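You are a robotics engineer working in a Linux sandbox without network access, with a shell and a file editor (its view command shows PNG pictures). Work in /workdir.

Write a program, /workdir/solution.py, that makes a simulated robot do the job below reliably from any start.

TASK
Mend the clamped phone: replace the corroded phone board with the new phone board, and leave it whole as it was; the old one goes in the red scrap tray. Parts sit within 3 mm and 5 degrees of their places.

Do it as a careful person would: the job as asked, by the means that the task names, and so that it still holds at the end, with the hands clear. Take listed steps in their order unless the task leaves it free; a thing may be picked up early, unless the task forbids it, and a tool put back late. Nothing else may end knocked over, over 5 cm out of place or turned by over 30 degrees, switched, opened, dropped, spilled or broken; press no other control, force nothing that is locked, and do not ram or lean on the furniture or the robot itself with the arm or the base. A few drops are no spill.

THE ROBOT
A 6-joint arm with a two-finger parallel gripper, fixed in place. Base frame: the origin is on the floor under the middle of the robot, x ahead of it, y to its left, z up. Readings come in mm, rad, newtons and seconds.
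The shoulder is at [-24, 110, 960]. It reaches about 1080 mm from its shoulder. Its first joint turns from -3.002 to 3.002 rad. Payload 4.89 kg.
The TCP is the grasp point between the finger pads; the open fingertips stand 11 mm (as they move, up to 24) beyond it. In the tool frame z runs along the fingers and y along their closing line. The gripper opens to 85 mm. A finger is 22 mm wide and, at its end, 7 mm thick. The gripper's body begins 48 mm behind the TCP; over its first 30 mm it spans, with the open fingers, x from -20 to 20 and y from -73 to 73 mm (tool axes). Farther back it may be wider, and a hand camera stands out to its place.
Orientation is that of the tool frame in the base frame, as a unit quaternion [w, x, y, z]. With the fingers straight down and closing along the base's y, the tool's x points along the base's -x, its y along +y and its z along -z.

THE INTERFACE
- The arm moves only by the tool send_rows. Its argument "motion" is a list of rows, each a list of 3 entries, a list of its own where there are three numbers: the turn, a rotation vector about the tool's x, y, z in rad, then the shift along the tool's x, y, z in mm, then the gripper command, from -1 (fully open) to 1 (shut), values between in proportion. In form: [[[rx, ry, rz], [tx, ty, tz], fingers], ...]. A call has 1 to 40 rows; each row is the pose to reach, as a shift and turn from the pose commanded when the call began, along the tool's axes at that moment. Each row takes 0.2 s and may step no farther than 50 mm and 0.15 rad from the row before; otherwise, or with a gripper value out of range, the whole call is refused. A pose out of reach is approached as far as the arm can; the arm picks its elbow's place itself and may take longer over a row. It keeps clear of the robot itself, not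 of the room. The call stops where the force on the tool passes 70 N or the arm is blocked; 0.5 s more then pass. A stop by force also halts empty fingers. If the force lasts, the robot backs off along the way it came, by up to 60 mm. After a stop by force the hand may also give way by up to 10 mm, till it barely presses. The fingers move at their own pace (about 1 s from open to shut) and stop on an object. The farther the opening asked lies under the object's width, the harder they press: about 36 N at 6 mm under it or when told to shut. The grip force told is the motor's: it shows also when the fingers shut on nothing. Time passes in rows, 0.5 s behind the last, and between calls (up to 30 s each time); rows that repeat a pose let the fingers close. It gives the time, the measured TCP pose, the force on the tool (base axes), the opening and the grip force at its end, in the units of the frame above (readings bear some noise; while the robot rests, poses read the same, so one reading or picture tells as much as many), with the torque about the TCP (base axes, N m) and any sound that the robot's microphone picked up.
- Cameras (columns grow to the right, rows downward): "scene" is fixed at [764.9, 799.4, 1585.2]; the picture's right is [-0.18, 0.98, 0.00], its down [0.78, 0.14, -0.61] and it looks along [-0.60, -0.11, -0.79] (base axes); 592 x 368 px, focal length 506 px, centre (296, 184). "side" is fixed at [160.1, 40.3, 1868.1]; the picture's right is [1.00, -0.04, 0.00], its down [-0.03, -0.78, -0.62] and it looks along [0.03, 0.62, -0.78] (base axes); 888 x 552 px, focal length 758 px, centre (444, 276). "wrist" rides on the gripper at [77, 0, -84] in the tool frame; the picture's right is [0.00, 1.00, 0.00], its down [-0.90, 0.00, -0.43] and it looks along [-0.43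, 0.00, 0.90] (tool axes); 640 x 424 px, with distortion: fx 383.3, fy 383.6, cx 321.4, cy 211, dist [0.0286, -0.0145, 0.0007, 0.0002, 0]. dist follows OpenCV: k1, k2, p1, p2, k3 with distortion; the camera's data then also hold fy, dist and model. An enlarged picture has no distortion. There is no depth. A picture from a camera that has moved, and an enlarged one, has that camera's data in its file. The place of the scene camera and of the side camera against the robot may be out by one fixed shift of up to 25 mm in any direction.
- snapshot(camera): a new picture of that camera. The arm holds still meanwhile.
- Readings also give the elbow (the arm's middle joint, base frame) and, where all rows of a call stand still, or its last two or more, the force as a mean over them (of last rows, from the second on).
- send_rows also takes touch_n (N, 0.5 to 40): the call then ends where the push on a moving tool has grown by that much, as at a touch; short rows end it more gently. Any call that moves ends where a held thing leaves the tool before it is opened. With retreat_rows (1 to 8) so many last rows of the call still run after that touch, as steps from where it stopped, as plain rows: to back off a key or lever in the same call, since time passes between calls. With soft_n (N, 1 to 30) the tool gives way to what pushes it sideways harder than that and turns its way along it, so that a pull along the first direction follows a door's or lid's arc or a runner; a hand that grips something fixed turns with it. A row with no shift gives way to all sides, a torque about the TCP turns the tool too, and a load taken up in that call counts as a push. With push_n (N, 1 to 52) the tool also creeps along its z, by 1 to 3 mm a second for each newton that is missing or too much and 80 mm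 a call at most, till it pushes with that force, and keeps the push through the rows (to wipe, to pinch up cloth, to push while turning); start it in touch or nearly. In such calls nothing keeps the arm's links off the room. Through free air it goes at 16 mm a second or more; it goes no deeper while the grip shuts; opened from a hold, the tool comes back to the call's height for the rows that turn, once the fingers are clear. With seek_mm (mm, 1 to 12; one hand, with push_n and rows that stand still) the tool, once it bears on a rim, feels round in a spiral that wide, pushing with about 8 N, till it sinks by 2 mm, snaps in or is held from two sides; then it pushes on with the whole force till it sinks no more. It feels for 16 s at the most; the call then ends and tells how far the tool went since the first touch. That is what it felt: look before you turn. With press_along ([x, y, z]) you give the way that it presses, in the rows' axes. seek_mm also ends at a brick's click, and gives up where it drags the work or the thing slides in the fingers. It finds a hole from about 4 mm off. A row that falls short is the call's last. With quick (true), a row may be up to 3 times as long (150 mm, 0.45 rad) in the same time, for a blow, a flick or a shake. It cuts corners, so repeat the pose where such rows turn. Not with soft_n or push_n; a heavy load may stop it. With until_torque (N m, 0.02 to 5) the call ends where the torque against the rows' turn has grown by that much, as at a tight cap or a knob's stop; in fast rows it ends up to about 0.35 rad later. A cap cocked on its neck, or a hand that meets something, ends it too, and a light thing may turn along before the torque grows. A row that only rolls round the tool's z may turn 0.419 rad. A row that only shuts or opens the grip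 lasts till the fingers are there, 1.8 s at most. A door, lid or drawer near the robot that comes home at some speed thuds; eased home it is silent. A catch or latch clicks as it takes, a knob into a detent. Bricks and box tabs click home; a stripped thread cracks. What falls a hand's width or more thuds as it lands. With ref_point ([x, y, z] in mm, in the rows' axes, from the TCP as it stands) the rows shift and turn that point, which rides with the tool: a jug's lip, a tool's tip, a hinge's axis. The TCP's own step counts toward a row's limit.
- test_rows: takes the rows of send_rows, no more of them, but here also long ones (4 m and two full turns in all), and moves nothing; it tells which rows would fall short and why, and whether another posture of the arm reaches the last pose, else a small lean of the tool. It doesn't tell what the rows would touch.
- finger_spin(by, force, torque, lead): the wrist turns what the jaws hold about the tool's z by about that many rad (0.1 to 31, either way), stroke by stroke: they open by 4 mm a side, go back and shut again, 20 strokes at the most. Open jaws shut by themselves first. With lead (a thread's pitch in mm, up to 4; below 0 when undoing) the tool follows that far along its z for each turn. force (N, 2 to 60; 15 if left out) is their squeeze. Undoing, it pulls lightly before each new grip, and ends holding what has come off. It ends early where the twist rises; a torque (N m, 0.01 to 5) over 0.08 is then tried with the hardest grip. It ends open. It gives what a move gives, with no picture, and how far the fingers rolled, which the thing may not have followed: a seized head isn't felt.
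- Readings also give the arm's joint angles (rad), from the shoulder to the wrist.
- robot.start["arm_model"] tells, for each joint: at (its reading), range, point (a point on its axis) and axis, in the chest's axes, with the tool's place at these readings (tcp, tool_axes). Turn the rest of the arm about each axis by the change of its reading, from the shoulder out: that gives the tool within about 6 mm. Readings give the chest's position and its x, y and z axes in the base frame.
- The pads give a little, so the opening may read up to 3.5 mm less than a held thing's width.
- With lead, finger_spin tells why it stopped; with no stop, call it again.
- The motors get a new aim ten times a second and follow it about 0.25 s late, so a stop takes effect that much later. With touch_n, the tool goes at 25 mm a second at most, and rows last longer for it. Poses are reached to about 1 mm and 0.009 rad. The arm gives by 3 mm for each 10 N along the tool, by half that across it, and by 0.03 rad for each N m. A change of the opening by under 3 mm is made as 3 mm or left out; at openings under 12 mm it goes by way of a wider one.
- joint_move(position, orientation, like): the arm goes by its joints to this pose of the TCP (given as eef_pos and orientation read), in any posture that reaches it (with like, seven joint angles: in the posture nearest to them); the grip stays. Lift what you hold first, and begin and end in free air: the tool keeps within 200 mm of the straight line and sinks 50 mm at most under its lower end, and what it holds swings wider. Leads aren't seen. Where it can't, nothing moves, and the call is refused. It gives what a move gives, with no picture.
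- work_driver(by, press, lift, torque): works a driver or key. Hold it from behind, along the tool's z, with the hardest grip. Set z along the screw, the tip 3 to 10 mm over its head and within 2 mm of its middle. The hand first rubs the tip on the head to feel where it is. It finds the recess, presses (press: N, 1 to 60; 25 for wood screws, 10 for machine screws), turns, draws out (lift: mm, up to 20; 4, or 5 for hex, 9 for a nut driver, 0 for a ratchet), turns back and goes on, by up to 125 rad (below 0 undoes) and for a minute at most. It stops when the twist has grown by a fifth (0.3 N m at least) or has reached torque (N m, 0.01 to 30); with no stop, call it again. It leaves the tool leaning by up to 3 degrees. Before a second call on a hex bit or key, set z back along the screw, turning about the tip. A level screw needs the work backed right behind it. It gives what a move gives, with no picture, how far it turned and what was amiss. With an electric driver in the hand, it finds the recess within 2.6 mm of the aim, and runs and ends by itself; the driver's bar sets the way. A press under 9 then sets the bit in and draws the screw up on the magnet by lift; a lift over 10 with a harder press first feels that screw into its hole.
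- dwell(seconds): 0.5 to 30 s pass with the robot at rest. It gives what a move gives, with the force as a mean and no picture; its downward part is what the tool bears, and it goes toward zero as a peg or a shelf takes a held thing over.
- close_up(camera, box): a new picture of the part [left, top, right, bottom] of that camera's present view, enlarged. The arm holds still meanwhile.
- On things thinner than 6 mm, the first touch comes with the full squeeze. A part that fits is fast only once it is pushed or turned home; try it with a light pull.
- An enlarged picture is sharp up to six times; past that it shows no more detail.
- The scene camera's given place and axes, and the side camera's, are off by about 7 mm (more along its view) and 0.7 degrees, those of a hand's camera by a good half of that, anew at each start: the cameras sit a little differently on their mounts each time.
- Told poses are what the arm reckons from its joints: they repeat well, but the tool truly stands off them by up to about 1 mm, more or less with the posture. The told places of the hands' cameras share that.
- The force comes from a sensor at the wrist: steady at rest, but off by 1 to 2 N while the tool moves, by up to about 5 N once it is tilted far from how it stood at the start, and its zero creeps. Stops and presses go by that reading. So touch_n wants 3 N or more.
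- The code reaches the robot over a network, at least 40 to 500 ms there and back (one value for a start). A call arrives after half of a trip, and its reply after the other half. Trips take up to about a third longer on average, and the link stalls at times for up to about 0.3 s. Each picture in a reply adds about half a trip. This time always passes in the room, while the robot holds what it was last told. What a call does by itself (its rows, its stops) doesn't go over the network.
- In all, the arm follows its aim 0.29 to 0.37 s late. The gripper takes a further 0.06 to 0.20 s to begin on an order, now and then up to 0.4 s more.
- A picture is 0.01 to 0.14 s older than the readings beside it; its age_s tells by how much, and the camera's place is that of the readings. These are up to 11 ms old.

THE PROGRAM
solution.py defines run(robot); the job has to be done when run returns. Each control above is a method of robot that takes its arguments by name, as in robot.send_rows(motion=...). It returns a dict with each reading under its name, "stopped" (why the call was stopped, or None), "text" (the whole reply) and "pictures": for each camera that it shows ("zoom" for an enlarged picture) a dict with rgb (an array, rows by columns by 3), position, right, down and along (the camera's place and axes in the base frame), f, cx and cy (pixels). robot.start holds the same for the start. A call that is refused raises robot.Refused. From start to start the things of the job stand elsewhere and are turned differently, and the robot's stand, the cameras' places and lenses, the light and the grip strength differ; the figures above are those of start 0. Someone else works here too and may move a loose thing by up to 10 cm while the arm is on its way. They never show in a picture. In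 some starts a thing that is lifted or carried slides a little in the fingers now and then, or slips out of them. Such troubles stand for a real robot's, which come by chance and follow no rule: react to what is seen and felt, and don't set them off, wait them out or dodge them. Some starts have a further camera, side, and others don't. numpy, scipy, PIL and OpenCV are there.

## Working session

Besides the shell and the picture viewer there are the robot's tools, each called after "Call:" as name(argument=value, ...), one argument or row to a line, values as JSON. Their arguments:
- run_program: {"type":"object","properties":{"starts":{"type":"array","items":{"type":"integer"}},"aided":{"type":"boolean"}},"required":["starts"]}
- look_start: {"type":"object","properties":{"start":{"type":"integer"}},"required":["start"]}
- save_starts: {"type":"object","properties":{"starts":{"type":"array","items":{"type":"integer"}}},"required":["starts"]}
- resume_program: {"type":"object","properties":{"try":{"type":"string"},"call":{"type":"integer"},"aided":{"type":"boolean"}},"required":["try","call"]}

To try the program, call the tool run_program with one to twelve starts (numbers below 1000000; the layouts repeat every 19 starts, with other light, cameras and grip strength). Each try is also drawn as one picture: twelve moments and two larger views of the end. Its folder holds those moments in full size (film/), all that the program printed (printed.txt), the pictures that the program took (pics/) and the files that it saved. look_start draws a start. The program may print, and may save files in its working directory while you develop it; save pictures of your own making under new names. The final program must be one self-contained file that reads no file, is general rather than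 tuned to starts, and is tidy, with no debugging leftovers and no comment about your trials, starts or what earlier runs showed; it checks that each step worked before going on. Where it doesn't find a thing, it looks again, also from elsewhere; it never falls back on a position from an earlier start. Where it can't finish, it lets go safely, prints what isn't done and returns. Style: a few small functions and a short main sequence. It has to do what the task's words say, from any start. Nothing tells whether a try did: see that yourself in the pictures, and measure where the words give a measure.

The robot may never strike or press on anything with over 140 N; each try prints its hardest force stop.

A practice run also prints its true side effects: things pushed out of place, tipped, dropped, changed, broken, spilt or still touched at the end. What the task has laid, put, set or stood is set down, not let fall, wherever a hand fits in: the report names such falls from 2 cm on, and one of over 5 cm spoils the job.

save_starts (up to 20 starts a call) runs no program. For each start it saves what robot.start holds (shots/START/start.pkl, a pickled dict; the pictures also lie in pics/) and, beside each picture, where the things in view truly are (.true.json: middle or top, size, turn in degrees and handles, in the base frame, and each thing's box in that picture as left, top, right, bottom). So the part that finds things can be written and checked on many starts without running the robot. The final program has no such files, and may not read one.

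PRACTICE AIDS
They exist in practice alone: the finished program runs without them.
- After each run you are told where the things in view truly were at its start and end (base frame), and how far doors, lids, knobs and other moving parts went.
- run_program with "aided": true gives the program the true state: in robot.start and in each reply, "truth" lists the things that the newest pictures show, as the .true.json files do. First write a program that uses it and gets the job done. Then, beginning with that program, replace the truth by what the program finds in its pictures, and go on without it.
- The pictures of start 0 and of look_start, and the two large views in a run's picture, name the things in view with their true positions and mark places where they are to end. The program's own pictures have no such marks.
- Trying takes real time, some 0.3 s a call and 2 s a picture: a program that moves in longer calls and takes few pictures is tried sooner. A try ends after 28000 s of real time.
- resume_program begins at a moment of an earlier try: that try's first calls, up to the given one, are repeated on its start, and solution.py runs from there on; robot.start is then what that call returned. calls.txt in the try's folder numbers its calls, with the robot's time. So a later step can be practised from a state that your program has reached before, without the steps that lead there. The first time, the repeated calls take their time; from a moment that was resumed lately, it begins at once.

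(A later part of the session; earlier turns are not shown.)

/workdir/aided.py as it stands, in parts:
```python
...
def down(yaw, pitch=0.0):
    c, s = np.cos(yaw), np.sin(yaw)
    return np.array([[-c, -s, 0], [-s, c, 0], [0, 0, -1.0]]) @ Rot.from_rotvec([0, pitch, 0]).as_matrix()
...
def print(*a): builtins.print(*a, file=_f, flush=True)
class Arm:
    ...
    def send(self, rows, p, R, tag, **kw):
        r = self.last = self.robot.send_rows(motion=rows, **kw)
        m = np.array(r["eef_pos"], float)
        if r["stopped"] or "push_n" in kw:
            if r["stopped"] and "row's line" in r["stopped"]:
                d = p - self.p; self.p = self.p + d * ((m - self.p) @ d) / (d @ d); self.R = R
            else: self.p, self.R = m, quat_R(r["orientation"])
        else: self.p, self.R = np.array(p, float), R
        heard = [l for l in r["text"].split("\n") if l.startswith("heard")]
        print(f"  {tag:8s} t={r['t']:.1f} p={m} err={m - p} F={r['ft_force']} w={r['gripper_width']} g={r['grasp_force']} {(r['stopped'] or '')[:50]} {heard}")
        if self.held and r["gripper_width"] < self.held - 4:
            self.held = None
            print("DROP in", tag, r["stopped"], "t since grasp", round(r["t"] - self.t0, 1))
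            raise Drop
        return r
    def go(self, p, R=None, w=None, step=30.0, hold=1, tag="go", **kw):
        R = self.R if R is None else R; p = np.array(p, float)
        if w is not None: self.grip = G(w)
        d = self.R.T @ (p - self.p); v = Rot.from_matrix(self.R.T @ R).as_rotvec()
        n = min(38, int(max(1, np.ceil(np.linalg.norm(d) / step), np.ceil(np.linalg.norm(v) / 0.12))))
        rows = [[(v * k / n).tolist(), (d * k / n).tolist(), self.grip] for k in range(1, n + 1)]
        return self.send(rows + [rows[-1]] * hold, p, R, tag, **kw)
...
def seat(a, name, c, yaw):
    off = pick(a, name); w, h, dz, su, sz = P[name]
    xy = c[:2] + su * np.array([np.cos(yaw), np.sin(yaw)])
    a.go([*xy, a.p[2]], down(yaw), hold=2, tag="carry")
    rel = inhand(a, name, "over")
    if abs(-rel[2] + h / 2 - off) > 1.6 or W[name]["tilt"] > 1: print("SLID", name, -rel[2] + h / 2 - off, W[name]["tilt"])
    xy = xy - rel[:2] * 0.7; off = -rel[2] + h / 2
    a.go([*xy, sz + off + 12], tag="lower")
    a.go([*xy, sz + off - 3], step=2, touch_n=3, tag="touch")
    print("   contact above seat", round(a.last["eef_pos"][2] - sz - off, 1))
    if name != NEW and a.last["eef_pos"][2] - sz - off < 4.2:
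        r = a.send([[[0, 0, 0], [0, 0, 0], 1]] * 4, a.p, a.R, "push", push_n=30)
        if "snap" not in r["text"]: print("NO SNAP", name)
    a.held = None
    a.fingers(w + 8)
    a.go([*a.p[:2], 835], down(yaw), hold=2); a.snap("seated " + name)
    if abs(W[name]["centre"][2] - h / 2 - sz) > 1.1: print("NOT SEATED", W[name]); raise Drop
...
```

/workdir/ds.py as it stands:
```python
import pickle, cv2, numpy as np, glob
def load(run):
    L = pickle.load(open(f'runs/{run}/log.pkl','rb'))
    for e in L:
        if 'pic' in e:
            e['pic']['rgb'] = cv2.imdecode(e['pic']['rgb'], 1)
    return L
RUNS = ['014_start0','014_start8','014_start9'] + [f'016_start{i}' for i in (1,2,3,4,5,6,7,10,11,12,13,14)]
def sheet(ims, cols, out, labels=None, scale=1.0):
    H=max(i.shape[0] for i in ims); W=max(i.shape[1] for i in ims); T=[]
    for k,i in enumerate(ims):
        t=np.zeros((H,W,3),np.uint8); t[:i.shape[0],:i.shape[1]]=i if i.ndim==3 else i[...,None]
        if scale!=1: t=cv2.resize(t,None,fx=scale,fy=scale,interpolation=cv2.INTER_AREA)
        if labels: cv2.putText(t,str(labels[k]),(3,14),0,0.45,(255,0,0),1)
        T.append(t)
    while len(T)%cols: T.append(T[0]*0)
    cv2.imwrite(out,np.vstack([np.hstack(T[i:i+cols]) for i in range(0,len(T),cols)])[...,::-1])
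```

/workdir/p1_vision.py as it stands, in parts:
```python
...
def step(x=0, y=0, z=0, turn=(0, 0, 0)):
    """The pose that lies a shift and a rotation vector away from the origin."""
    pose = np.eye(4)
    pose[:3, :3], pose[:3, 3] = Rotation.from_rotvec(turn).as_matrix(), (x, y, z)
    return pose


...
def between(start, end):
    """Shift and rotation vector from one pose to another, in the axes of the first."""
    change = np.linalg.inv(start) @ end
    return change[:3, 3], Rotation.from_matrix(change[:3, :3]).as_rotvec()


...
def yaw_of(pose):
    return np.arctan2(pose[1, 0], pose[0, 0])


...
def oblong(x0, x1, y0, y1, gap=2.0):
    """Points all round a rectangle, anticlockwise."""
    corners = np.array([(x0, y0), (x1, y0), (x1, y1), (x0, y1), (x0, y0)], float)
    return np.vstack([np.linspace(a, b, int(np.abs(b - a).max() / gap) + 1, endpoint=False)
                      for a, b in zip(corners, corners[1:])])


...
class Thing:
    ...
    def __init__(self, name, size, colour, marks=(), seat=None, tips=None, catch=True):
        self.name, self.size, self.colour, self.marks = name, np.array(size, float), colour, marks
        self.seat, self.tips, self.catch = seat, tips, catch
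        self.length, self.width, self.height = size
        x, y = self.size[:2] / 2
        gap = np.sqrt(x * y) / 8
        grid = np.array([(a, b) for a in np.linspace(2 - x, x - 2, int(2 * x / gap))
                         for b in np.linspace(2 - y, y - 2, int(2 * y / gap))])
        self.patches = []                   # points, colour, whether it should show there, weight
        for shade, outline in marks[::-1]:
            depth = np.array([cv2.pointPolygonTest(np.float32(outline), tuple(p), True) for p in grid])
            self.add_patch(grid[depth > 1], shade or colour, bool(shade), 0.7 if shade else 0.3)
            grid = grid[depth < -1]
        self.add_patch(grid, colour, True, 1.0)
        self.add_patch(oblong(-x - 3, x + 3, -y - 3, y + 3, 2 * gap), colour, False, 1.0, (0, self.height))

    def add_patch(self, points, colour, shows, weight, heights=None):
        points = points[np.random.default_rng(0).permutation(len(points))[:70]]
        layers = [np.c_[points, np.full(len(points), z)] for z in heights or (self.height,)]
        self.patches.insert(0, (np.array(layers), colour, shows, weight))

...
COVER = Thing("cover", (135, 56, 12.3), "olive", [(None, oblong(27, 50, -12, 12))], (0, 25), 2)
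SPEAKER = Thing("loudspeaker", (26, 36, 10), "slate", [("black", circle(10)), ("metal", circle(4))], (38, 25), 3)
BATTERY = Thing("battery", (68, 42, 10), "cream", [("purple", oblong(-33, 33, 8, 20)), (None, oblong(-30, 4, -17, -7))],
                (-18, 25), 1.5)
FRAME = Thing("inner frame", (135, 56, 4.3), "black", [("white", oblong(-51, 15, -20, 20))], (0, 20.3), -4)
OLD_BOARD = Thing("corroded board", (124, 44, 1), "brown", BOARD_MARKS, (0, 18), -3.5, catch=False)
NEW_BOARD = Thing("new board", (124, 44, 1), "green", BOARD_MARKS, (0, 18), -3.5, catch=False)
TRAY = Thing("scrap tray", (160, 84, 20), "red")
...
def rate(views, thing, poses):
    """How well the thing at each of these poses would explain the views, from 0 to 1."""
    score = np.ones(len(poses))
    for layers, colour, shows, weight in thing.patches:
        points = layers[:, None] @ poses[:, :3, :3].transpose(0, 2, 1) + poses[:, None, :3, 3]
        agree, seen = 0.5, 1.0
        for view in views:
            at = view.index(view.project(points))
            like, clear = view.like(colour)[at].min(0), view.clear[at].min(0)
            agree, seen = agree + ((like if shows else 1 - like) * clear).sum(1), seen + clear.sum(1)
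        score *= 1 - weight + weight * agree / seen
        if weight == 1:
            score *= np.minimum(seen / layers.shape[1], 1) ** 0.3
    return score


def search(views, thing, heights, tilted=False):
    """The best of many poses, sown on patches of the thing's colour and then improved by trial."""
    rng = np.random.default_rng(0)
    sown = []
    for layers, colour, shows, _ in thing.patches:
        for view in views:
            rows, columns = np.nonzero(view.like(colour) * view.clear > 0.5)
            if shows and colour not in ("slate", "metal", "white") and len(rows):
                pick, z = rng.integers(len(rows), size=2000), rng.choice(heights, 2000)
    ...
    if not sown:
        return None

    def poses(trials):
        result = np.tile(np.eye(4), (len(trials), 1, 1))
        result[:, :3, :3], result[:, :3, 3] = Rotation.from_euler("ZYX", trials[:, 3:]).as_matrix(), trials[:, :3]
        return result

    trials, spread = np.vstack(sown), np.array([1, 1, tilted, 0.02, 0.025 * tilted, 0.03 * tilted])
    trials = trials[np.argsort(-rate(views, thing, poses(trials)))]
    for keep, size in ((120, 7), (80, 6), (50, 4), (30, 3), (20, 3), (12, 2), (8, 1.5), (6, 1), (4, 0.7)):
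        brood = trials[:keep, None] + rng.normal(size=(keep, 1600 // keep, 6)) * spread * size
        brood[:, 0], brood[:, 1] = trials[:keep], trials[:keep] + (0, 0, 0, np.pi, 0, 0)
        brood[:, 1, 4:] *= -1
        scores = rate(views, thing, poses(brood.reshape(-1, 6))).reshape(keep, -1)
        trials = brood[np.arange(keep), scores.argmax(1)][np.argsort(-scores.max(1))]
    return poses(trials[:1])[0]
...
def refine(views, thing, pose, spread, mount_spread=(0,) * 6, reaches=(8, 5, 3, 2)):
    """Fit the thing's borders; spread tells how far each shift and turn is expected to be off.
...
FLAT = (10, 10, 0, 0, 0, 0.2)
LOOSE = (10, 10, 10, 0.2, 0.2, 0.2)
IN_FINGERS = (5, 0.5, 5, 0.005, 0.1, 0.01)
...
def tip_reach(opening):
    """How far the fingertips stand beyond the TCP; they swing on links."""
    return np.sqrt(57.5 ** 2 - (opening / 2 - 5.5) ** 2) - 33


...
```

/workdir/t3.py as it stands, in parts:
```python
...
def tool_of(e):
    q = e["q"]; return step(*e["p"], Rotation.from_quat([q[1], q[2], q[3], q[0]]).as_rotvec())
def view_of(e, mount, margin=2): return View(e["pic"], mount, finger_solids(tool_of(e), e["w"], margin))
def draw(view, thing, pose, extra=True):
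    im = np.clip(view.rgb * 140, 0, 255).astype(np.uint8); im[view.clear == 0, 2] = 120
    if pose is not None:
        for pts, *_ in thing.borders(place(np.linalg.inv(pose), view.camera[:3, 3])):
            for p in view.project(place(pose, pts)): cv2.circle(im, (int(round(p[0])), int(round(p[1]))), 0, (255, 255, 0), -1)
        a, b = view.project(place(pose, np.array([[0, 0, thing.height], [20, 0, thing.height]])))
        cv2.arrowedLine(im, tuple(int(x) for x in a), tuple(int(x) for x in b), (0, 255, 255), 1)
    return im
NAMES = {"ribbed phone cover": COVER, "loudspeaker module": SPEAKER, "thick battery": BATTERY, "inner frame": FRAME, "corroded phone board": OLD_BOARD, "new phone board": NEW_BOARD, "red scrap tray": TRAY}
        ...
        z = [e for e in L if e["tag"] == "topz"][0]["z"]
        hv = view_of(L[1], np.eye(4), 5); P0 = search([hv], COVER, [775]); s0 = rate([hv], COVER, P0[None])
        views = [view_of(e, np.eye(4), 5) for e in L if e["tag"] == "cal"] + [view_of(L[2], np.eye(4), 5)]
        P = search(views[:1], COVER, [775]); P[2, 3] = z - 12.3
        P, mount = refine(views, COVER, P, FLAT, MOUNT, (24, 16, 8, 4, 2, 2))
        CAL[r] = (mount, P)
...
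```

View /workdir/view/a.png

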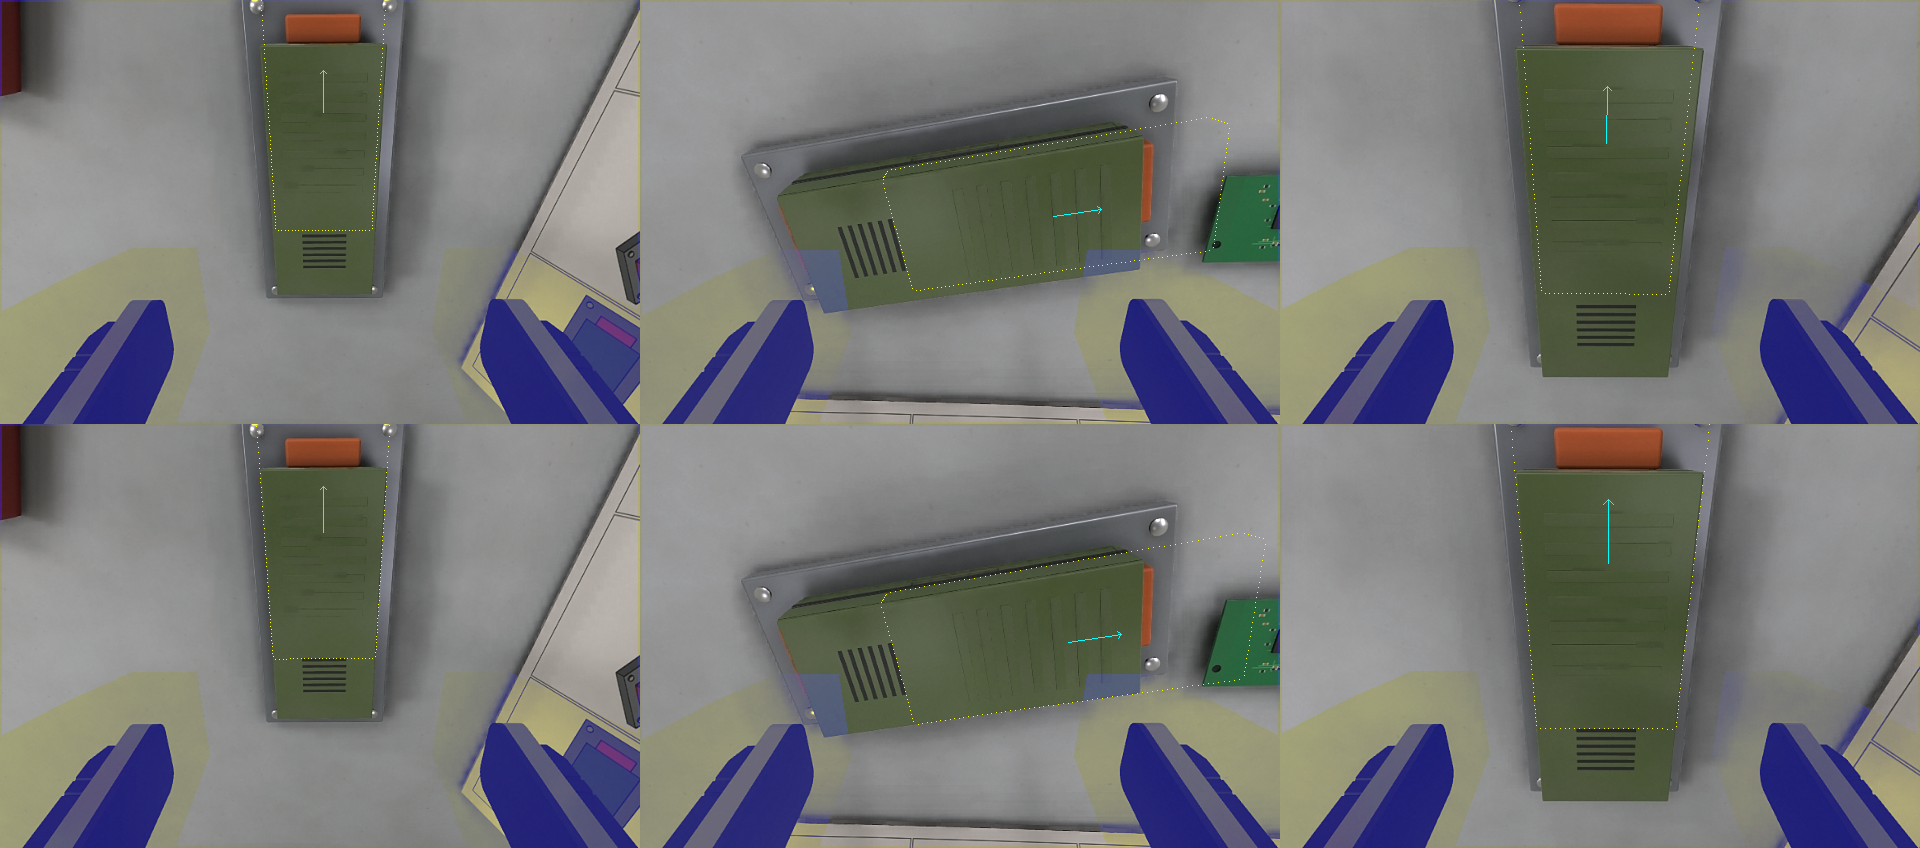

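```bash
cd /workdir && python - <<'EOF'
s = open('p1_vision.py').read()
s = s.replace('''bool(shade), 0.7 if shade else 0.3)''', '''bool(shade), 0.7 if shade else 0.2)''')
s = s.replace('''        self.add_patch(oblong(-x - 3, x + 3, -y - 3, y + 3, 2 * gap), colour, False, 1.0, (0, self.height))
''', '''        for corner, other in (((x + 3, y), (x + 3, -y)), ((x, y + 3), (-x, y + 3))):
            for side in (-1, 1):
                self.add_patch(side * np.linspace(corner, other, 12), colour, False, 0.45, (0, self.height))
''')
s = s.replace('''        if weight == 1:
            score *= np.minimum(seen / layers.shape[1], 1) ** 0.3
''', '''        if weight == 1:
            score *= agree / seen * np.minimum(seen / layers.shape[1], 1) ** 0.5
''')
s = s.replace('''def search(views, thing, heights, tilted=False):''', '''def search(views, thing, heights, rise=False, tilted=False):''')
s = s.replace('''np.array([1, 1, tilted, 0.02''', '''np.array([1, 1, rise or tilted, 0.02''')
open('p1_vision.py','w').write(s)
s = open('t3.py').read()
s = s.replace("search([hv], COVER, [775])", "search([hv], COVER, [775], True)").replace("P = search(views[:1], COVER, [775]); P[2, 3] = z - 12.3", "P = search(views[:1], COVER, [775], True); P[2, 3] = z - 12.3").replace("(24, 16, 8, 4, 2, 2)", "(32, 24, 16, 8, 4, 2, 2)")
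open('t3.py','w').write(s)
EOF
python t3.py
cat > t5.py <<'EOF'
from t3 import *
CAL = pickle.load(open("cal2.pkl", "rb"))
H = {COVER: 6.5, SPEAKER: 5, BATTERY: 5, FRAME: 4.2, OLD_BOARD: 2, NEW_BOARD: 2, TRAY: 10}
rows = {}; bad = []
for r in RUNS:
    L = load(r); mount, Ph = CAL[r]
    for e in L:
        kind, _, name = e["tag"].partition(" ")
        if kind == "tray": name = "red scrap tray"
        if kind not in ("pre", "put", "seated", "tray", "lifted", "over"): continue
        th = NAMES[name]; t = [t for t in e["truth"] if t["name"] == name and "centre" in t]
        if not t: continue
        t = t[0]; z = t["centre"][2] - H[th]
        if kind in ("lifted", "over"):
            v = view_of(e, mount, 0)
            tool = tool_of(e); P0 = tool @ step(0, 0, tip_reach(th.width) + max(th.tips, -0.5), (0, np.pi, 0))
            P = refine([v], th, P0, IN_FINGERS, reaches=(20, 12, 8, 5, 3, 2))[0]
            d, a = between(P0, P); s = rate([v], th, P[None])[0]
            err = P[:3, 3] - [*t["centre"][:2], z]
            rows.setdefault((th.name, "held"), []).append([s, *d, *np.degrees(a), *err, t["tilt"]])
            if s < 0.3 or abs(err).max() > 2.5: bad.append((f"{r} {e['tag']} {s:.2f} {err}", draw(v, th, P)))
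        else:
            v = view_of(e, mount)
            P0 = search([v], th, [z]); 
            P1 = refine([v], th, P0, FLAT)[0]; P = refine([v], th, P1, LOOSE, reaches=(4, 2, 2))[0]
            s = rate([v], th, P[None])[0]; d, a = between(P1, P)
            onphone = np.linalg.norm(P[:2, 3] - Ph[:2, 3]) < 45
            err = P1[:3, 3] - [*t["centre"][:2], z]; dy = (np.degrees(yaw_of(P1)) - t["yaw"] + 180) % 360 - 180
            if th in (SPEAKER, TRAY): dy = (dy + 90) % 180 - 90
            if onphone: err = between(Ph, P)[0] - [th.seat[0], 0, th.seat[1] - 25]
            rows.setdefault((th.name, kind + " phone" if onphone else "bench"), []).append([s, *d, *np.degrees(a), *err, dy])
            if s < 0.3 or abs(err).max() > 2.5 or abs(dy) > 1.5: bad.append((f"{r} {e['tag']} {s:.2f} {err} {dy:.1f}", draw(v, th, P)))
for k, a in sorted(rows.items()):
    a = np.array(a); print(k, len(a)); print("   med", np.median(a, 0)); print("   min", a.min(0)); print("   max", a.max(0))
for b in bad: print(b[0])
if bad: sheet([b[1] for b in bad[:12]], 3, "view/a.png", [b[0] for b in bad])
EOF
time python t5.py
```

```text
014_start0 high [-5.1  -9.82] 46 [0.51] cal [-0.15  1.14] 44.9 [-0.17  6.37  4.97] [0.49 0.02 0.09] [0.65 0.38 0.63 0.52 0.63 0.58] 2.1
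014_start8 high [-7.25 -2.61] 45 [0.63] cal [-1.55 -0.28] 44.86 [-0.76  3.28  7.4 ] [ 0.14 -0.16  0.38] [0.69 0.44 0.62 0.5  0.64 0.63] 1.4
014_start9 high [-2.53 -7.35] 46 [0.63] cal [ 1.   -0.24] 44.91 [1.44 6.95 0.15] [-0.05 -0.04 -0.07] [0.62 0.38 0.67 0.53 0.64 0.55] 1.3
016_start1 high [-5.31 -5.07] 47 [0.59] cal [ 0.04 -0.04] 44.94 [-0.32  3.45 -3.77] [ 0.43 -0.25  0.45] [0.7  0.43 0.67 0.43 0.63 0.64] 1.5
016_start2 high [ 1.57 -1.93] 46 [0.59] cal [-0.96  0.97] 44.99 [ 2.47  2.25 -9.74] [0.61 0.05 0.11] [0.68 0.47 0.65 0.4  0.59 0.65] 1.6
016_start3 high [-4.62 -3.81] 46 [0.58] cal [-1.03  1.03] 45.0 [-1.22  1.87 -3.88] [-0.02 -0.03 -0.17] [0.68 0.47 0.67 0.41 0.62 0.61] 1.6
016_start4 high [ -7.46 -14.2 ] 46 [0.52] cal [-0.25 -0.7 ] 45.02 [-0.54  0.1  -3.  ] [ 0.1  -0.1  -0.04] [0.68 0.42 0.64 0.44 0.6  0.63] 1.6
016_start5 high [ 1.86 -2.2 ] 46 [0.56] cal [0.81 0.55] 44.97 [ 2.8   2.39 -6.32] [ 0.61 -0.21  0.5 ] [0.66 0.39 0.63 0.44 0.58 0.61] 1.9
016_start6 high [-3.79 -9.61] 46 [0.59] cal [ 0.1  -0.88] 44.94 [-0.55  3.12 -1.45] [0.05 0.25 0.03] [0.67 0.43 0.58 0.44 0.56 0.64] 1.9
016_start7 high [ -6.4 -21.6] 47 [0.34] cal [-0.41  0.11] 44.91 [ 2.58  0.93 -8.97] [ 0.16 -0.06  0.03] [0.67 0.42 0.61 0.48 0.62 0.63] 1.6
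016_start10 high [-4.8  -7.69] 46 [0.49] cal [ 1.18 -0.41] 45.12 [-4.35  1.86  4.06] [ 0.01  0.24 -0.11] [0.69 0.47 0.59 0.42 0.53 0.63] 1.6
016_start11 high [ 2.21 -0.74] 46 [0.64] cal [ 0.03 -1.53] 44.84 [ 0.26 -0.28 -4.79] [0.11 0.14 0.54] [0.7  0.44 0.68 0.42 0.63 0.65] 1.6
016_start12 high [-5.52 -4.22] 45 [0.59] cal [-0.53 -0.62] 45.0 [-3.82  1.89  4.33] [-0.34  0.31  0.23] [0.63 0.37 0.62 0.51 0.61 0.59] 1.6
016_start13 high [-5.11 -4.95] 46 [0.56] cal [-1.    0.61] 44.96 [ 0.2  -1.83  2.91] [-0.31 -0.24  0.07] [0.64 0.35 0.55 0.45 0.47 0.61] 1.6
016_start14 high [ 0.91 -0.49] 45 [0.6] cal [-0.69 -0.32] 44.78 [ 0.79  0.05 -8.52] [ 0.23 -0.18  0.11] [0.68 0.41 0.62 0.39 0.61 0.61] 1.5
017_start15 high [-4.53 -3.91] 46 [0.63] cal [0.23 0.83] 44.92 [-1.69 -1.2  13.62] [0.36 0.06 0.24] [0.73 0.45 0.69 0.43 0.46 0.68] 1.8
017_start16 high [-10.63  -4.2 ] 48 [0.53] cal [1.01 0.33] 44.87 [-0.6  -0.53  6.62] [-0.   -0.46  0.49] [0.63 0.35 0.61 0.47 0.48 0.58] 1.6
017_start17 high [-4.04  1.15] 46 [0.61] cal [ 0.69 -0.75] 44.98 [-2.26  2.31  2.02] [ 0.33 -0.38  0.08] [0.66 0.45 0.63 0.46 0.61 0.61] 1.6
017_start18 high [ 3.15 -3.04] -180 [0.58] cal [-0.62  1.11] -0.3 [-1.95 -2.04 -0.24] [0.56 0.33 0.53] [0.69 0.4  0.65 0.43 0.47 0.62] 1.5
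('battery', 'bench') 40
   med [ 0.38  0.2   0.01 -0.62  0.05  0.6   0.01  0.11  0.14  0.   -0.1 ]
   min [ 0.33 -0.06 -0.11 -1.72 -0.71 -0.09 -0.07 -1.25 -1.88  0.   -0.35]
   max [ 0.43  0.96  0.12 -0.02  0.83  1.67  0.11  1.46  1.69  0.    0.42]
('battery', 'held') 77
   med [ 0.38  0.35 -0.03 -0.2   0.02  0.42 -0.05  0.44  0.48 -0.33  0.  ]
   min [ 0.31 -2.55 -0.95 -5.55 -0.07 -0.15 -0.53 -1.1  -1.42 -1.36  0.  ]
   max [0.48 2.42 1.32 1.74 0.12 1.21 0.37 1.66 1.89 0.56 1.  ]
('battery', 'pre phone') 19
   med [ 0.54 -0.07 -0.04 -0.4  -0.4   1.19  0.03  0.51 -0.16 -0.26 -0.12]
   min [ 0.44 -0.2  -0.19 -1.16 -1.4   0.29 -0.03  0.3  -0.48 -0.63 -0.37]
   max [ 0.59  0.36  0.31  0.28  2.33  1.78  0.07  0.72  0.24 -0.    0.15]
('battery', 'seated phone') 19
   med [ 0.54 -0.11 -0.01 -0.16 -0.1   1.44  0.04  0.5  -0.14 -0.16 -0.08]
   min [ 0.48 -0.41 -0.13 -1.03 -1.06  0.64 -0.02  0.17 -0.49 -0.55 -0.49]
   max [0.61 0.22 0.32 0.18 2.55 1.63 0.09 1.26 0.25 1.02 0.27]
('corroded board', 'bench') 19
   med [ 0.6  -0.2   0.04  1.14  0.05  0.64 -0.04 -0.3   0.22  0.   -0.02]
   min [ 0.44 -0.51 -0.02 -0.05 -0.38  0.01 -0.13 -1.29 -1.34  0.   -0.64]
   max [0.66 0.24 0.28 1.95 0.66 1.06 0.02 1.42 1.18 0.   0.35]
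('corroded board', 'held') 38
   med [ 0.53 -0.08  0.04  3.31  0.02  0.17 -0.07 -0.03 -0.03  0.32  0.  ]
   min [ 0.36 -2.37 -1.01  1.78 -0.06 -0.33 -0.42 -1.26 -1.61 -1.1   0.  ]
   max [0.62 1.73 0.91 5.34 0.11 1.74 0.47 1.79 1.81 1.96 1.  ]
('corroded board', 'pre phone') 19
   med [ 0.62 -0.09 -0.01  0.51  0.15  0.27  0.    0.18 -0.09  0.49 -0.08]
   min [ 0.54 -0.23 -0.03 -0.23 -0.22 -0.02 -0.01 -0.14 -0.4   0.07 -0.34]
   max [0.64 0.02 0.02 1.05 0.69 0.41 0.02 0.52 0.19 0.94 0.1 ]
('cover', 'bench') 38
   med [ 0.62 -0.04  0.04  0.15  0.13 -0.32  0.    0.28  0.46  0.    0.05]
   min [ 0.56 -0.2  -0.07 -0.98 -0.13 -0.73 -0.17 -1.54 -1.14  0.   -0.72]
   max [0.69 0.18 0.18 1.29 0.44 0.7  0.1  1.55 1.95 0.   0.27]
('cover', 'held') 75
   med [ 0.41  1.01 -0.05  0.42  0.    0.26 -0.08  0.69  0.76  0.14  0.  ]
   min [ 0.34 -1.18 -1.16 -7.29 -0.04 -0.67 -0.7  -1.23 -1.3  -1.2   0.  ]
   max [0.49 2.73 1.26 2.69 0.04 0.95 0.17 2.38 2.08 1.25 1.  ]
('cover', 'pre phone') 19
   med [ 0.63 -0.05 -0.    0.08 -0.06 -0.33 -0.02  0.31 -0.02 -0.41 -0.11]
   min [ 0.57 -0.62 -0.06 -0.68 -0.28 -0.67 -0.09 -0.07 -0.21 -1.02 -0.33]
   max [ 0.69  0.67  0.08  0.5   0.14  0.27  0.04  0.91  0.38 -0.06  0.01]
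('cover', 'seated phone') 18
   med [ 0.6  -0.    0.   -0.03 -0.04 -0.25 -0.03  0.63  0.14 -0.59 -0.21]
   min [ 0.53 -0.27 -0.03 -0.85 -0.21 -0.46 -0.11 -0.13 -0.32 -0.81 -0.46]
   max [ 0.67  0.54  0.14  0.31  0.07  0.33  0.03  1.32  0.38 -0.2   0.22]
('inner frame', 'bench') 40
   med [ 0.56 -0.02  0.    0.28 -0.03 -0.13  0.   -0.2   0.01  0.   -0.12]
   min [ 0.4  -0.13 -0.01 -0.86 -0.58 -0.43 -0.02 -1.77 -1.47  0.   -0.35]
   max [0.65 0.1  0.02 0.95 0.28 0.04 0.01 1.53 1.57 0.   0.34]
('inner frame', 'held') 76
   med [ 0.34 -0.37 -0.01 -0.76  0.01  0.48 -0.12  0.11  0.12 -0.67  0.  ]
   min [ 0.2  -2.94 -1.52 -3.8  -0.14 -0.14 -1.41 -1.47 -2.45 -4.8   0.  ]
   max [0.51 1.99 1.35 4.54 0.14 5.68 1.26 1.59 1.89 0.66 1.  ]
('inner frame', 'pre phone') 19
   med [ 0.55 -0.02  0.02  0.49 -0.52 -0.34  0.    0.21 -0.08 -0.05 -0.09]
   min [ 0.39 -0.15 -0.   -0.43 -1.3  -0.57 -0.02 -0.21 -0.23 -0.29 -0.34]
   max [ 0.62  0.23  0.03  1.04 -0.07 -0.01  0.01  0.58  0.23  0.2   0.12]
('inner frame', 'seated phone') 19
   med [ 0.55  0.01  0.01  0.32 -0.19 -0.19 -0.01  0.24 -0.03 -0.13 -0.14]
   min [ 0.36 -0.05 -0.04 -0.51 -2.06 -0.46 -0.01 -0.22 -0.35 -0.65 -0.58]
   max [0.67 0.2  0.06 0.94 1.86 0.44 0.01 0.7  0.24 0.25 0.21]
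('loudspeaker', 'bench') 39
   med [ 0.34  0.31  0.01 -1.38  0.02  0.04 -0.1   0.06  0.2   0.    0.04]
   min [ 0.24 -1.32 -0.6  -2.46 -1.39 -0.86 -0.7  -1.23 -1.57  0.   -0.75]
   max [ 0.4   1.08  0.16 -0.27  1.06  0.67  0.52  1.85  1.73  0.    0.83]
('loudspeaker', 'held') 76
   med [ 0.24  0.89  0.02  0.43  0.01  0.54 -0.04  0.64  0.72 -1.12  0.  ]
   min [ 0.15 -4.15 -0.75 -3.14 -0.04 -5.13 -0.32 -3.18 -3.52 -2.86  0.  ]
   max [ 0.36  3.78  0.91 10.3   0.09  1.52  0.18  2.65  2.38  8.66  1.  ]
('loudspeaker', 'pre phone') 19
   med [ 0.54  0.02  0.02 -0.68  0.11 -0.93 -0.04  0.36 -0.09 -0.55 -0.07]
   min [ 0.33 -0.62 -0.07 -1.33 -0.49 -1.71 -0.25 -0.03 -0.35 -0.95 -0.37]
   max [ 0.65  0.36  0.07 -0.1   0.5   1.58  0.07  0.74  0.44 -0.27  0.27]
('loudspeaker', 'seated phone') 19
   med [ 0.52 -0.03 -0.   -0.38 -0.01  1.06 -0.02  0.33 -0.06  0.66 -0.15]
   min [ 0.41 -0.31 -0.12 -1.27 -0.85 -1.73 -0.1  -0.16 -0.4  -0.61 -0.63]
   max [0.66 0.58 0.09 0.3  0.68 1.89 0.29 0.85 0.3  1.22 0.47]
('new board', 'bench') 19
   med [ 0.65  0.    0.01  0.01  0.01  0.15 -0.   -0.12 -0.1   0.   -0.15]
   min [ 0.61 -0.13 -0.03 -0.55 -0.38 -0.21 -0.04 -1.48 -0.85  0.   -0.54]
   max [0.71 0.14 0.03 0.64 0.73 0.3  0.01 1.39 1.3  0.   0.36]
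('new board', 'held') 38
   med [ 0.58  0.06 -0.    2.76  0.01  0.08 -0.03  0.17  0.14  0.14  0.  ]
   min [ 0.41 -2.42 -0.95 -0.83 -0.05 -0.38 -0.44 -1.4  -1.72 -0.81  0.  ]
   max [0.65 1.56 1.03 3.98 0.11 0.56 0.15 1.45 1.61 0.86 1.  ]
('new board', 'seated phone') 19
   med [ 0.62 -0.1  -0.01  0.59  0.21  0.18  0.01  0.44  0.04  0.56 -0.07]
   min [ 0.58 -0.26 -0.02 -0.1  -0.36 -0.02 -0.   -0.17 -0.77  0.25 -0.64]
   max [0.65 0.05 0.01 1.16 0.53 0.38 0.01 0.86 0.51 1.02 0.24]
('scrap tray', 'bench') 19
   med [ 0.57  0.06 -0.01  0.32  0.05 -0.2   0.    0.14  0.41  0.   -0.06]
   min [ 0.35 -0.07 -0.09 -0.22 -0.58 -0.36 -0.01 -1.66 -1.54  0.   -0.44]
   max [ 0.7   0.18  0.07  0.71  0.42 -0.09  0.01  3.24  5.7   0.    0.48]
014_start0 lifted loudspeaker module 0.15 [ 0.84  1.61 -0.68]
014_start0 over loudspeaker module 0.21 [ 1.33  2.29 -0.82]
014_start0 tray 0.35 [2.71 5.7  0.  ] -0.0
014_start0 lifted loudspeaker module 0.24 [ 1.13  2.24 -1.55]
014_start0 over loudspeaker module 0.15 [-0.42 -0.    3.01]
014_start8 lifted loudspeaker module 0.25 [-1.71 -0.69  3.43]
014_start8 over loudspeaker module 0.28 [ 0.46  1.32 -1.47]
014_start8 lifted loudspeaker module 0.26 [-0.4   1.01 -1.48]
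014_start8 over loudspeaker module 0.22 [-0.56  0.16  0.45]
014_start9 lifted loudspeaker module 0.22 [ 1.53  0.22 -0.75]
014_start9 over loudspeaker module 0.31 [ 2.43  0.82 -2.72]
014_start9 tray 0.35 [3.24 4.55 0.  ] 0.3
014_start9 lifted loudspeaker module 0.29 [ 2.37  0.91 -2.51]
014_start9 over loudspeaker module 0.22 [ 1.81  0.4  -1.83]
016_start1 lifted loudspeaker module 0.18 [-1.94 -3.11  8.66]
016_start1 over loudspeaker module 0.24 [ 1.44  0.45 -1.18]
016_start1 lifted loudspeaker module 0.20 [ 1.16  0.98 -2.1 ]
016_start1 over loudspeaker module 0.21 [-1.62 -2.3   6.68]
016_start2 lifted loudspeaker module 0.15 [ 0.39  1.2  -1.37]
016_start2 over loudspeaker module 0.29 [ 0.77  1.68 -1.5 ]
016_start2 lifted inner frame 0.28 [ 0.01 -0.03 -4.08]
016_start2 over inner frame 0.32 [-0.26 -0.5  -3.63]
016_start2 lifted loudspeaker module 0.28 [ 1.31  2.38 -2.86]
016_start2 over loudspeaker module 0.19 [-2.5  -1.32  6.79]
016_start3 lifted loudspeaker module 0.20 [-1.83 -0.64  3.63]
016_start3 pre loudspeaker module 0.29 [-0.65  1.21  0.  ] 0.2
016_start3 lifted loudspeaker module 0.24 [ 1.16  2.07 -1.8 ]
016_start3 over loudspeaker module 0.20 [-1.61 -0.49  3.44]
016_start4 lifted loudspeaker module 0.21 [-0.71 -1.63  3.77]
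016_start4 over loudspeaker module 0.24 [ 0.65 -0.1  -0.64]
016_start4 lifted inner frame 0.25 [-0.95  0.56 -3.33]
016_start4 over inner frame 0.29 [-0.35 -1.12 -3.26]
016_start4 pre loudspeaker module 0.28 [ 0.27 -0.78  0.  ] 0.0
016_start4 lifted loudspeaker module 0.19 [ 1.37  0.91 -1.84]
016_start4 over loudspeaker module 0.29 [ 0.19 -0.31  0.64]
016_start5 lifted loudspeaker module 0.25 [1.08 1.18 0.11]
016_start5 over loudspeaker module 0.22 [ 2.36  1.5  -1.58]
016_start5 lifted inner frame 0.30 [ 0.49  1.34 -3.22]
016_start5 lifted loudspeaker module 0.21 [ 2.65  1.61 -1.66]
016_start5 over loudspeaker module 0.18 [ 1.87  1.29 -1.88]
016_start6 lifted loudspeaker module 0.18 [-1.71 -3.52  7.76]
016_start6 over loudspeaker module 0.25 [ 0.77 -0.45 -0.97]
016_start6 lifted inner frame 0.30 [ 1.27 -1.7  -2.68]
016_start6 over inner frame 0.27 [ 1.28 -2.45 -3.66]
016_start6 lifted loudspeaker module 0.25 [ 1.36 -1.12 -1.24]
016_start6 over loudspeaker module 0.21 [-1.1  -3.34  7.14]
016_start7 lifted loudspeaker module 0.24 [-1.2  -0.7   4.01]
016_start7 over loudspeaker module 0.29 [ 0.63  0.51 -1.13]
016_start7 lifted inner frame 0.30 [ 0.29 -1.04 -3.83]
016_start7 over inner frame 0.31 [ 0.13 -1.44 -4.58]
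016_start7 over loudspeaker module 0.21 [ 0.88  0.79 -1.62]
016_start10 lifted loudspeaker module 0.28 [ 0.85 -0.3   1.19]
016_start10 put loudspeaker module 0.25 [0.31 0.24 0.  ] 0.0
016_start10 lifted inner frame 0.41 [ 0.13  0.41 -4.36]
016_start10 over inner frame 0.32 [ 1.09 -1.39 -4.61]
016_start10 lifted loudspeaker module 0.26 [ 2.13  2.1  -2.54]
016_start10 over loudspeaker module 0.29 [ 0.31 -0.31  1.56]
016_start11 lifted loudspeaker module 0.21 [-0.93 -2.21  2.99]
016_start11 over loudspeaker module 0.26 [ 0.45 -0.94 -0.93]
016_start11 lifted inner frame 0.29 [ 0.16 -1.1  -4.05]
016_start11 over inner frame 0.32 [ 0.02 -1.07 -4.17]
016_start11 lifted loudspeaker module 0.20 [ 1.13 -0.62 -2.27]
016_start11 over loudspeaker module 0.20 [ 0.34 -0.36 -1.24]
016_start12 lifted loudspeaker module 0.24 [-1.65 -2.67  4.77]
016_start12 over loudspeaker module 0.22 [-0.23  0.28 -1.93]
016_start12 put loudspeaker module 0.30 [-0.75 -0.48  0.  ] 0.2
016_start12 lifted inner frame 0.30 [-0.03 -1.54 -3.46]
016_start12 over inner frame 0.24 [-0.86 -1.68 -4.22]
016_start12 tray 0.44 [2.56 3.26 0.  ] 0.2
016_start12 lifted inner frame 0.28 [-0.78 -0.77 -1.38]
016_start12 lifted loudspeaker module 0.24 [-0.46  0.27 -1.66]
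016_start12 over loudspeaker module 0.22 [-1.1  -1.61  1.86]
016_start13 lifted loudspeaker module 0.25 [-0.79  0.88  0.9 ]
016_start13 over loudspeaker module 0.27 [ 0.16  1.56 -0.96]
016_start13 put loudspeaker module 0.24 [-1.23  1.41  0.  ] -0.7
016_start13 lifted inner frame 0.27 [-0.68  1.29 -0.04]
016_start13 over inner frame 0.20 [-1.12  1.41  0.3 ]
016_start13 lifted inner frame 0.26 [-1.47  0.92 -0.05]
016_start13 over inner frame 0.26 [-0.79  1.14 -0.31]
016_start13 pre loudspeaker module 0.27 [-1.   1.3  0. ] -0.0
016_start13 lifted loudspeaker module 0.24 [ 0.11  1.42 -1.67]
016_start13 over loudspeaker module 0.28 [-0.03  1.16 -1.35]
016_start14 lifted loudspeaker module 0.20 [-1.3  -1.31  3.2 ]
016_start14 over loudspeaker module 0.24 [ 0.45  0.09 -1.97]
016_start14 lifted inner frame 0.29 [-1.12  0.63 -4.8 ]
016_start14 lifted loudspeaker module 0.23 [ 0.93  0.65 -2.83]
016_start14 over loudspeaker module 0.22 [-3.18 -2.62  6.82]
017_start15 lifted loudspeaker module 0.29 [ 1.19  1.41 -1.21]
017_start15 over loudspeaker module 0.23 [ 0.93  1.   -0.58]
017_start16 lifted loudspeaker module 0.27 [ 1.39  1.   -0.75]
017_start16 over loudspeaker module 0.24 [ 1.66  1.91 -1.27]
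017_start16 lifted inner frame 0.30 [1.54 0.95 0.31]
017_start16 over inner frame 0.22 [ 1.5   1.33 -0.58]
017_start16 lifted loudspeaker module 0.24 [ 2.58  2.21 -1.62]
017_start16 over loudspeaker module 0.23 [ 1.42  2.03 -1.11]
017_start17 lifted loudspeaker module 0.19 [ 0.87 -0.11 -1.11]
017_start17 over loudspeaker module 0.24 [ 0.75  0.1  -2.81]
017_start17 lifted inner frame 0.23 [ 0.6  -0.72 -1.17]
017_start17 over inner frame 0.27 [ 0.17 -0.39 -1.34]
017_start17 over inner frame 0.30 [ 0.71 -0.59 -2.61]
017_start17 pre loudspeaker module 0.24 [-0.25 -0.91  0.  ] 0.6
017_start17 lifted loudspeaker module 0.26 [ 1.4   0.2  -2.17]
017_start17 over loudspeaker module 0.24 [-2.55 -2.88  5.98]
017_start18 lifted loudspeaker module 0.29 [ 0.25  0.85 -1.23]
017_start18 pre loudspeaker module 0.30 [-0.97  1.48  0.  ] -0.7
017_start18 lifted loudspeaker module 0.28 [ 0.42  1.29 -1.79]
real	4m21.317s
user	4m20.901s
sys	0m0.480s
```

```bash
cd /workdir && python - <<'EOF'
s = open('aided.py').read()
s = s.replace('''        if "snap" not in r["text"]: print("NO SNAP", name)
''', '''        if "snap" not in r["text"]: print("NO SNAP", name)
        a.send([[[0, 0, 0], [0, 0, 0], 1]] * 3, a.p, a.R, "unload", push_n=2)
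''')
s = s.replace('''    a.go([*xy, sz + off + 12], tag="lower")
''', '''    U = np.array([np.cos(yaw), np.sin(yaw)]); V = np.array([-U[1], U[0]])
    for du, dv, dy in [(0, 0, 0)] + [(k * s_, 0, 0) for k in (1, 1.7, 2.5) for s_ in (1, -1)] + [(0, k * s_, 0) for k in (1, 1.7, 2.5) for s_ in (1, -1)] + [(0, 0, 1), (0, 0, -1), (0, 0, 2)]:
        q = xy + du * U + dv * V
        a.go([*a.p[:2], sz + off + 13], hold=0); a.go([*q, sz + off + 13], down(yaw + np.radians(dy)))
        m0 = np.array(a.last["eef_pos"][:2]) - xy
        r = a.go([*q, sz + off - 3], step=2, touch_n=4, tag="probe")
        m = np.array(a.last["eef_pos"][:2]) - xy
        print("PROBE", name, du, dv, dy, "from", round(m0 @ U, 1), round(m0 @ V, 1), "at", round(m @ U, 1), round(m @ V, 1), "above", round(a.last["eef_pos"][2] - sz - off, 1), r["ft_force"], "SNAP" * ("snap" in r["text"]))
    a.go([*a.p[:2], sz + off + 13], hold=0)
    a.go([*xy, sz + off + 12], down(yaw), tag="lower")
''')
s = s.replace('''        else: self.p, self.R = np.array(p, float), R
''', '''        else: self.p, self.R = np.array(p, float) + 0.25 * (m - p) * (len(rows) > 1 and rows[-1] == rows[-2]), R
''')
s = s.replace("750.8", "749.7")
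open('solution.py','w').write(s)
EOF
```

```text
(no output)
```

Call:
run_program(
  starts=[16,18],
  aided=true,
)

```text
start 16: the program ran to its end; ended at 608 s after 437 calls; force stops 0; side effects: none; picture: runs/018_start16/film.png
truly, at the start (base frame, mm): new phone board middle [449.0, 605.0, 763.0], turned 41.0 degrees; inner frame middle [470.0, 772.0, 774.0], turned 45.0 degrees; ribbed phone cover middle [470.0, 772.0, 781.0], turned 45.0 degrees; red scrap tray top [242.0, 699.0, 754.0], turned -118.0 degrees
truly, at the end (base frame, mm): new phone board middle [470.0, 772.0, 770.0], turned 45.0 degrees; inner frame middle [470.0, 772.0, 774.0], turned 45.0 degrees; ribbed phone cover middle [470.0, 772.0, 781.0], turned 45.0 degrees; red scrap tray top [242.0, 699.0, 754.0], turned -118.0 degrees; board rest middle [449.0, 605.0, 755.0], turned 41.0 degrees; red scrap tray middle [242.0, 699.0, 760.0], turned -118.0 degrees; phone leaflet middle [276.0, 993.0, 883.0], turned 44.0 degrees; tall cell comb middle [696.0, 934.0, 762.0], turned 135.0 degrees; flat cell comb middle [604.0, 1026.0, 754.0], turned 135.0 degrees; power bank base middle [760.0, 1062.0, 800.0], turned 45.0 degrees

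start 18: the program ran to its end; ended at 680 s after 435 calls; force stops 0; side effects: none; picture: runs/018_start18/film.png
truly, at the start (base frame, mm): new phone board middle [486.0, 233.0, 763.0], turned -10.0 degrees; inner frame middle [678.0, 363.0, 774.0], turned 0.0 degrees; ribbed phone cover middle [678.0, 363.0, 781.0], turned 0.0 degrees; red scrap tray top [423.0, 452.0, 754.0], turned 14.0 degrees; red scrap tray middle [423.0, 452.0, 760.0], turned 14.0 degrees; phone leaflet middle [588.0, 653.0, 883.0], turned 4.0 degrees
truly, at the end (base frame, mm): new phone board middle [678.0, 362.0, 770.0], turned 0.0 degrees; inner frame middle [678.0, 363.0, 774.0], turned 0.0 degrees; ribbed phone cover middle [678.0, 363.0, 781.0], turned 0.0 degrees; corroded phone board middle [423.0, 452.0, 756.0], turned 14.0 degrees; red scrap tray top [423.0, 452.0, 754.0], turned 14.0 degrees; board rest middle [486.0, 233.0, 755.0], turned -10.0 degrees; phone leaflet middle [588.0, 653.0, 883.0], turned 4.0 degrees; red scrap tray middle [423.0, 452.0, 760.0], turned 14.0 degrees; tall cell comb middle [953.0, 318.0, 762.0], turned 90.0 degrees; flat cell comb middle [953.0, 448.0, 754.0], turned 90.0 degrees; power bank base middle [1088.0, 363.0, 800.0], turned 0.0 degrees; charge board middle [1088.0, 473.0, 766.0], turned 0.0 degrees; short board rest middle [1088.0, 473.0, 755.0], turned 0.0 degrees
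```

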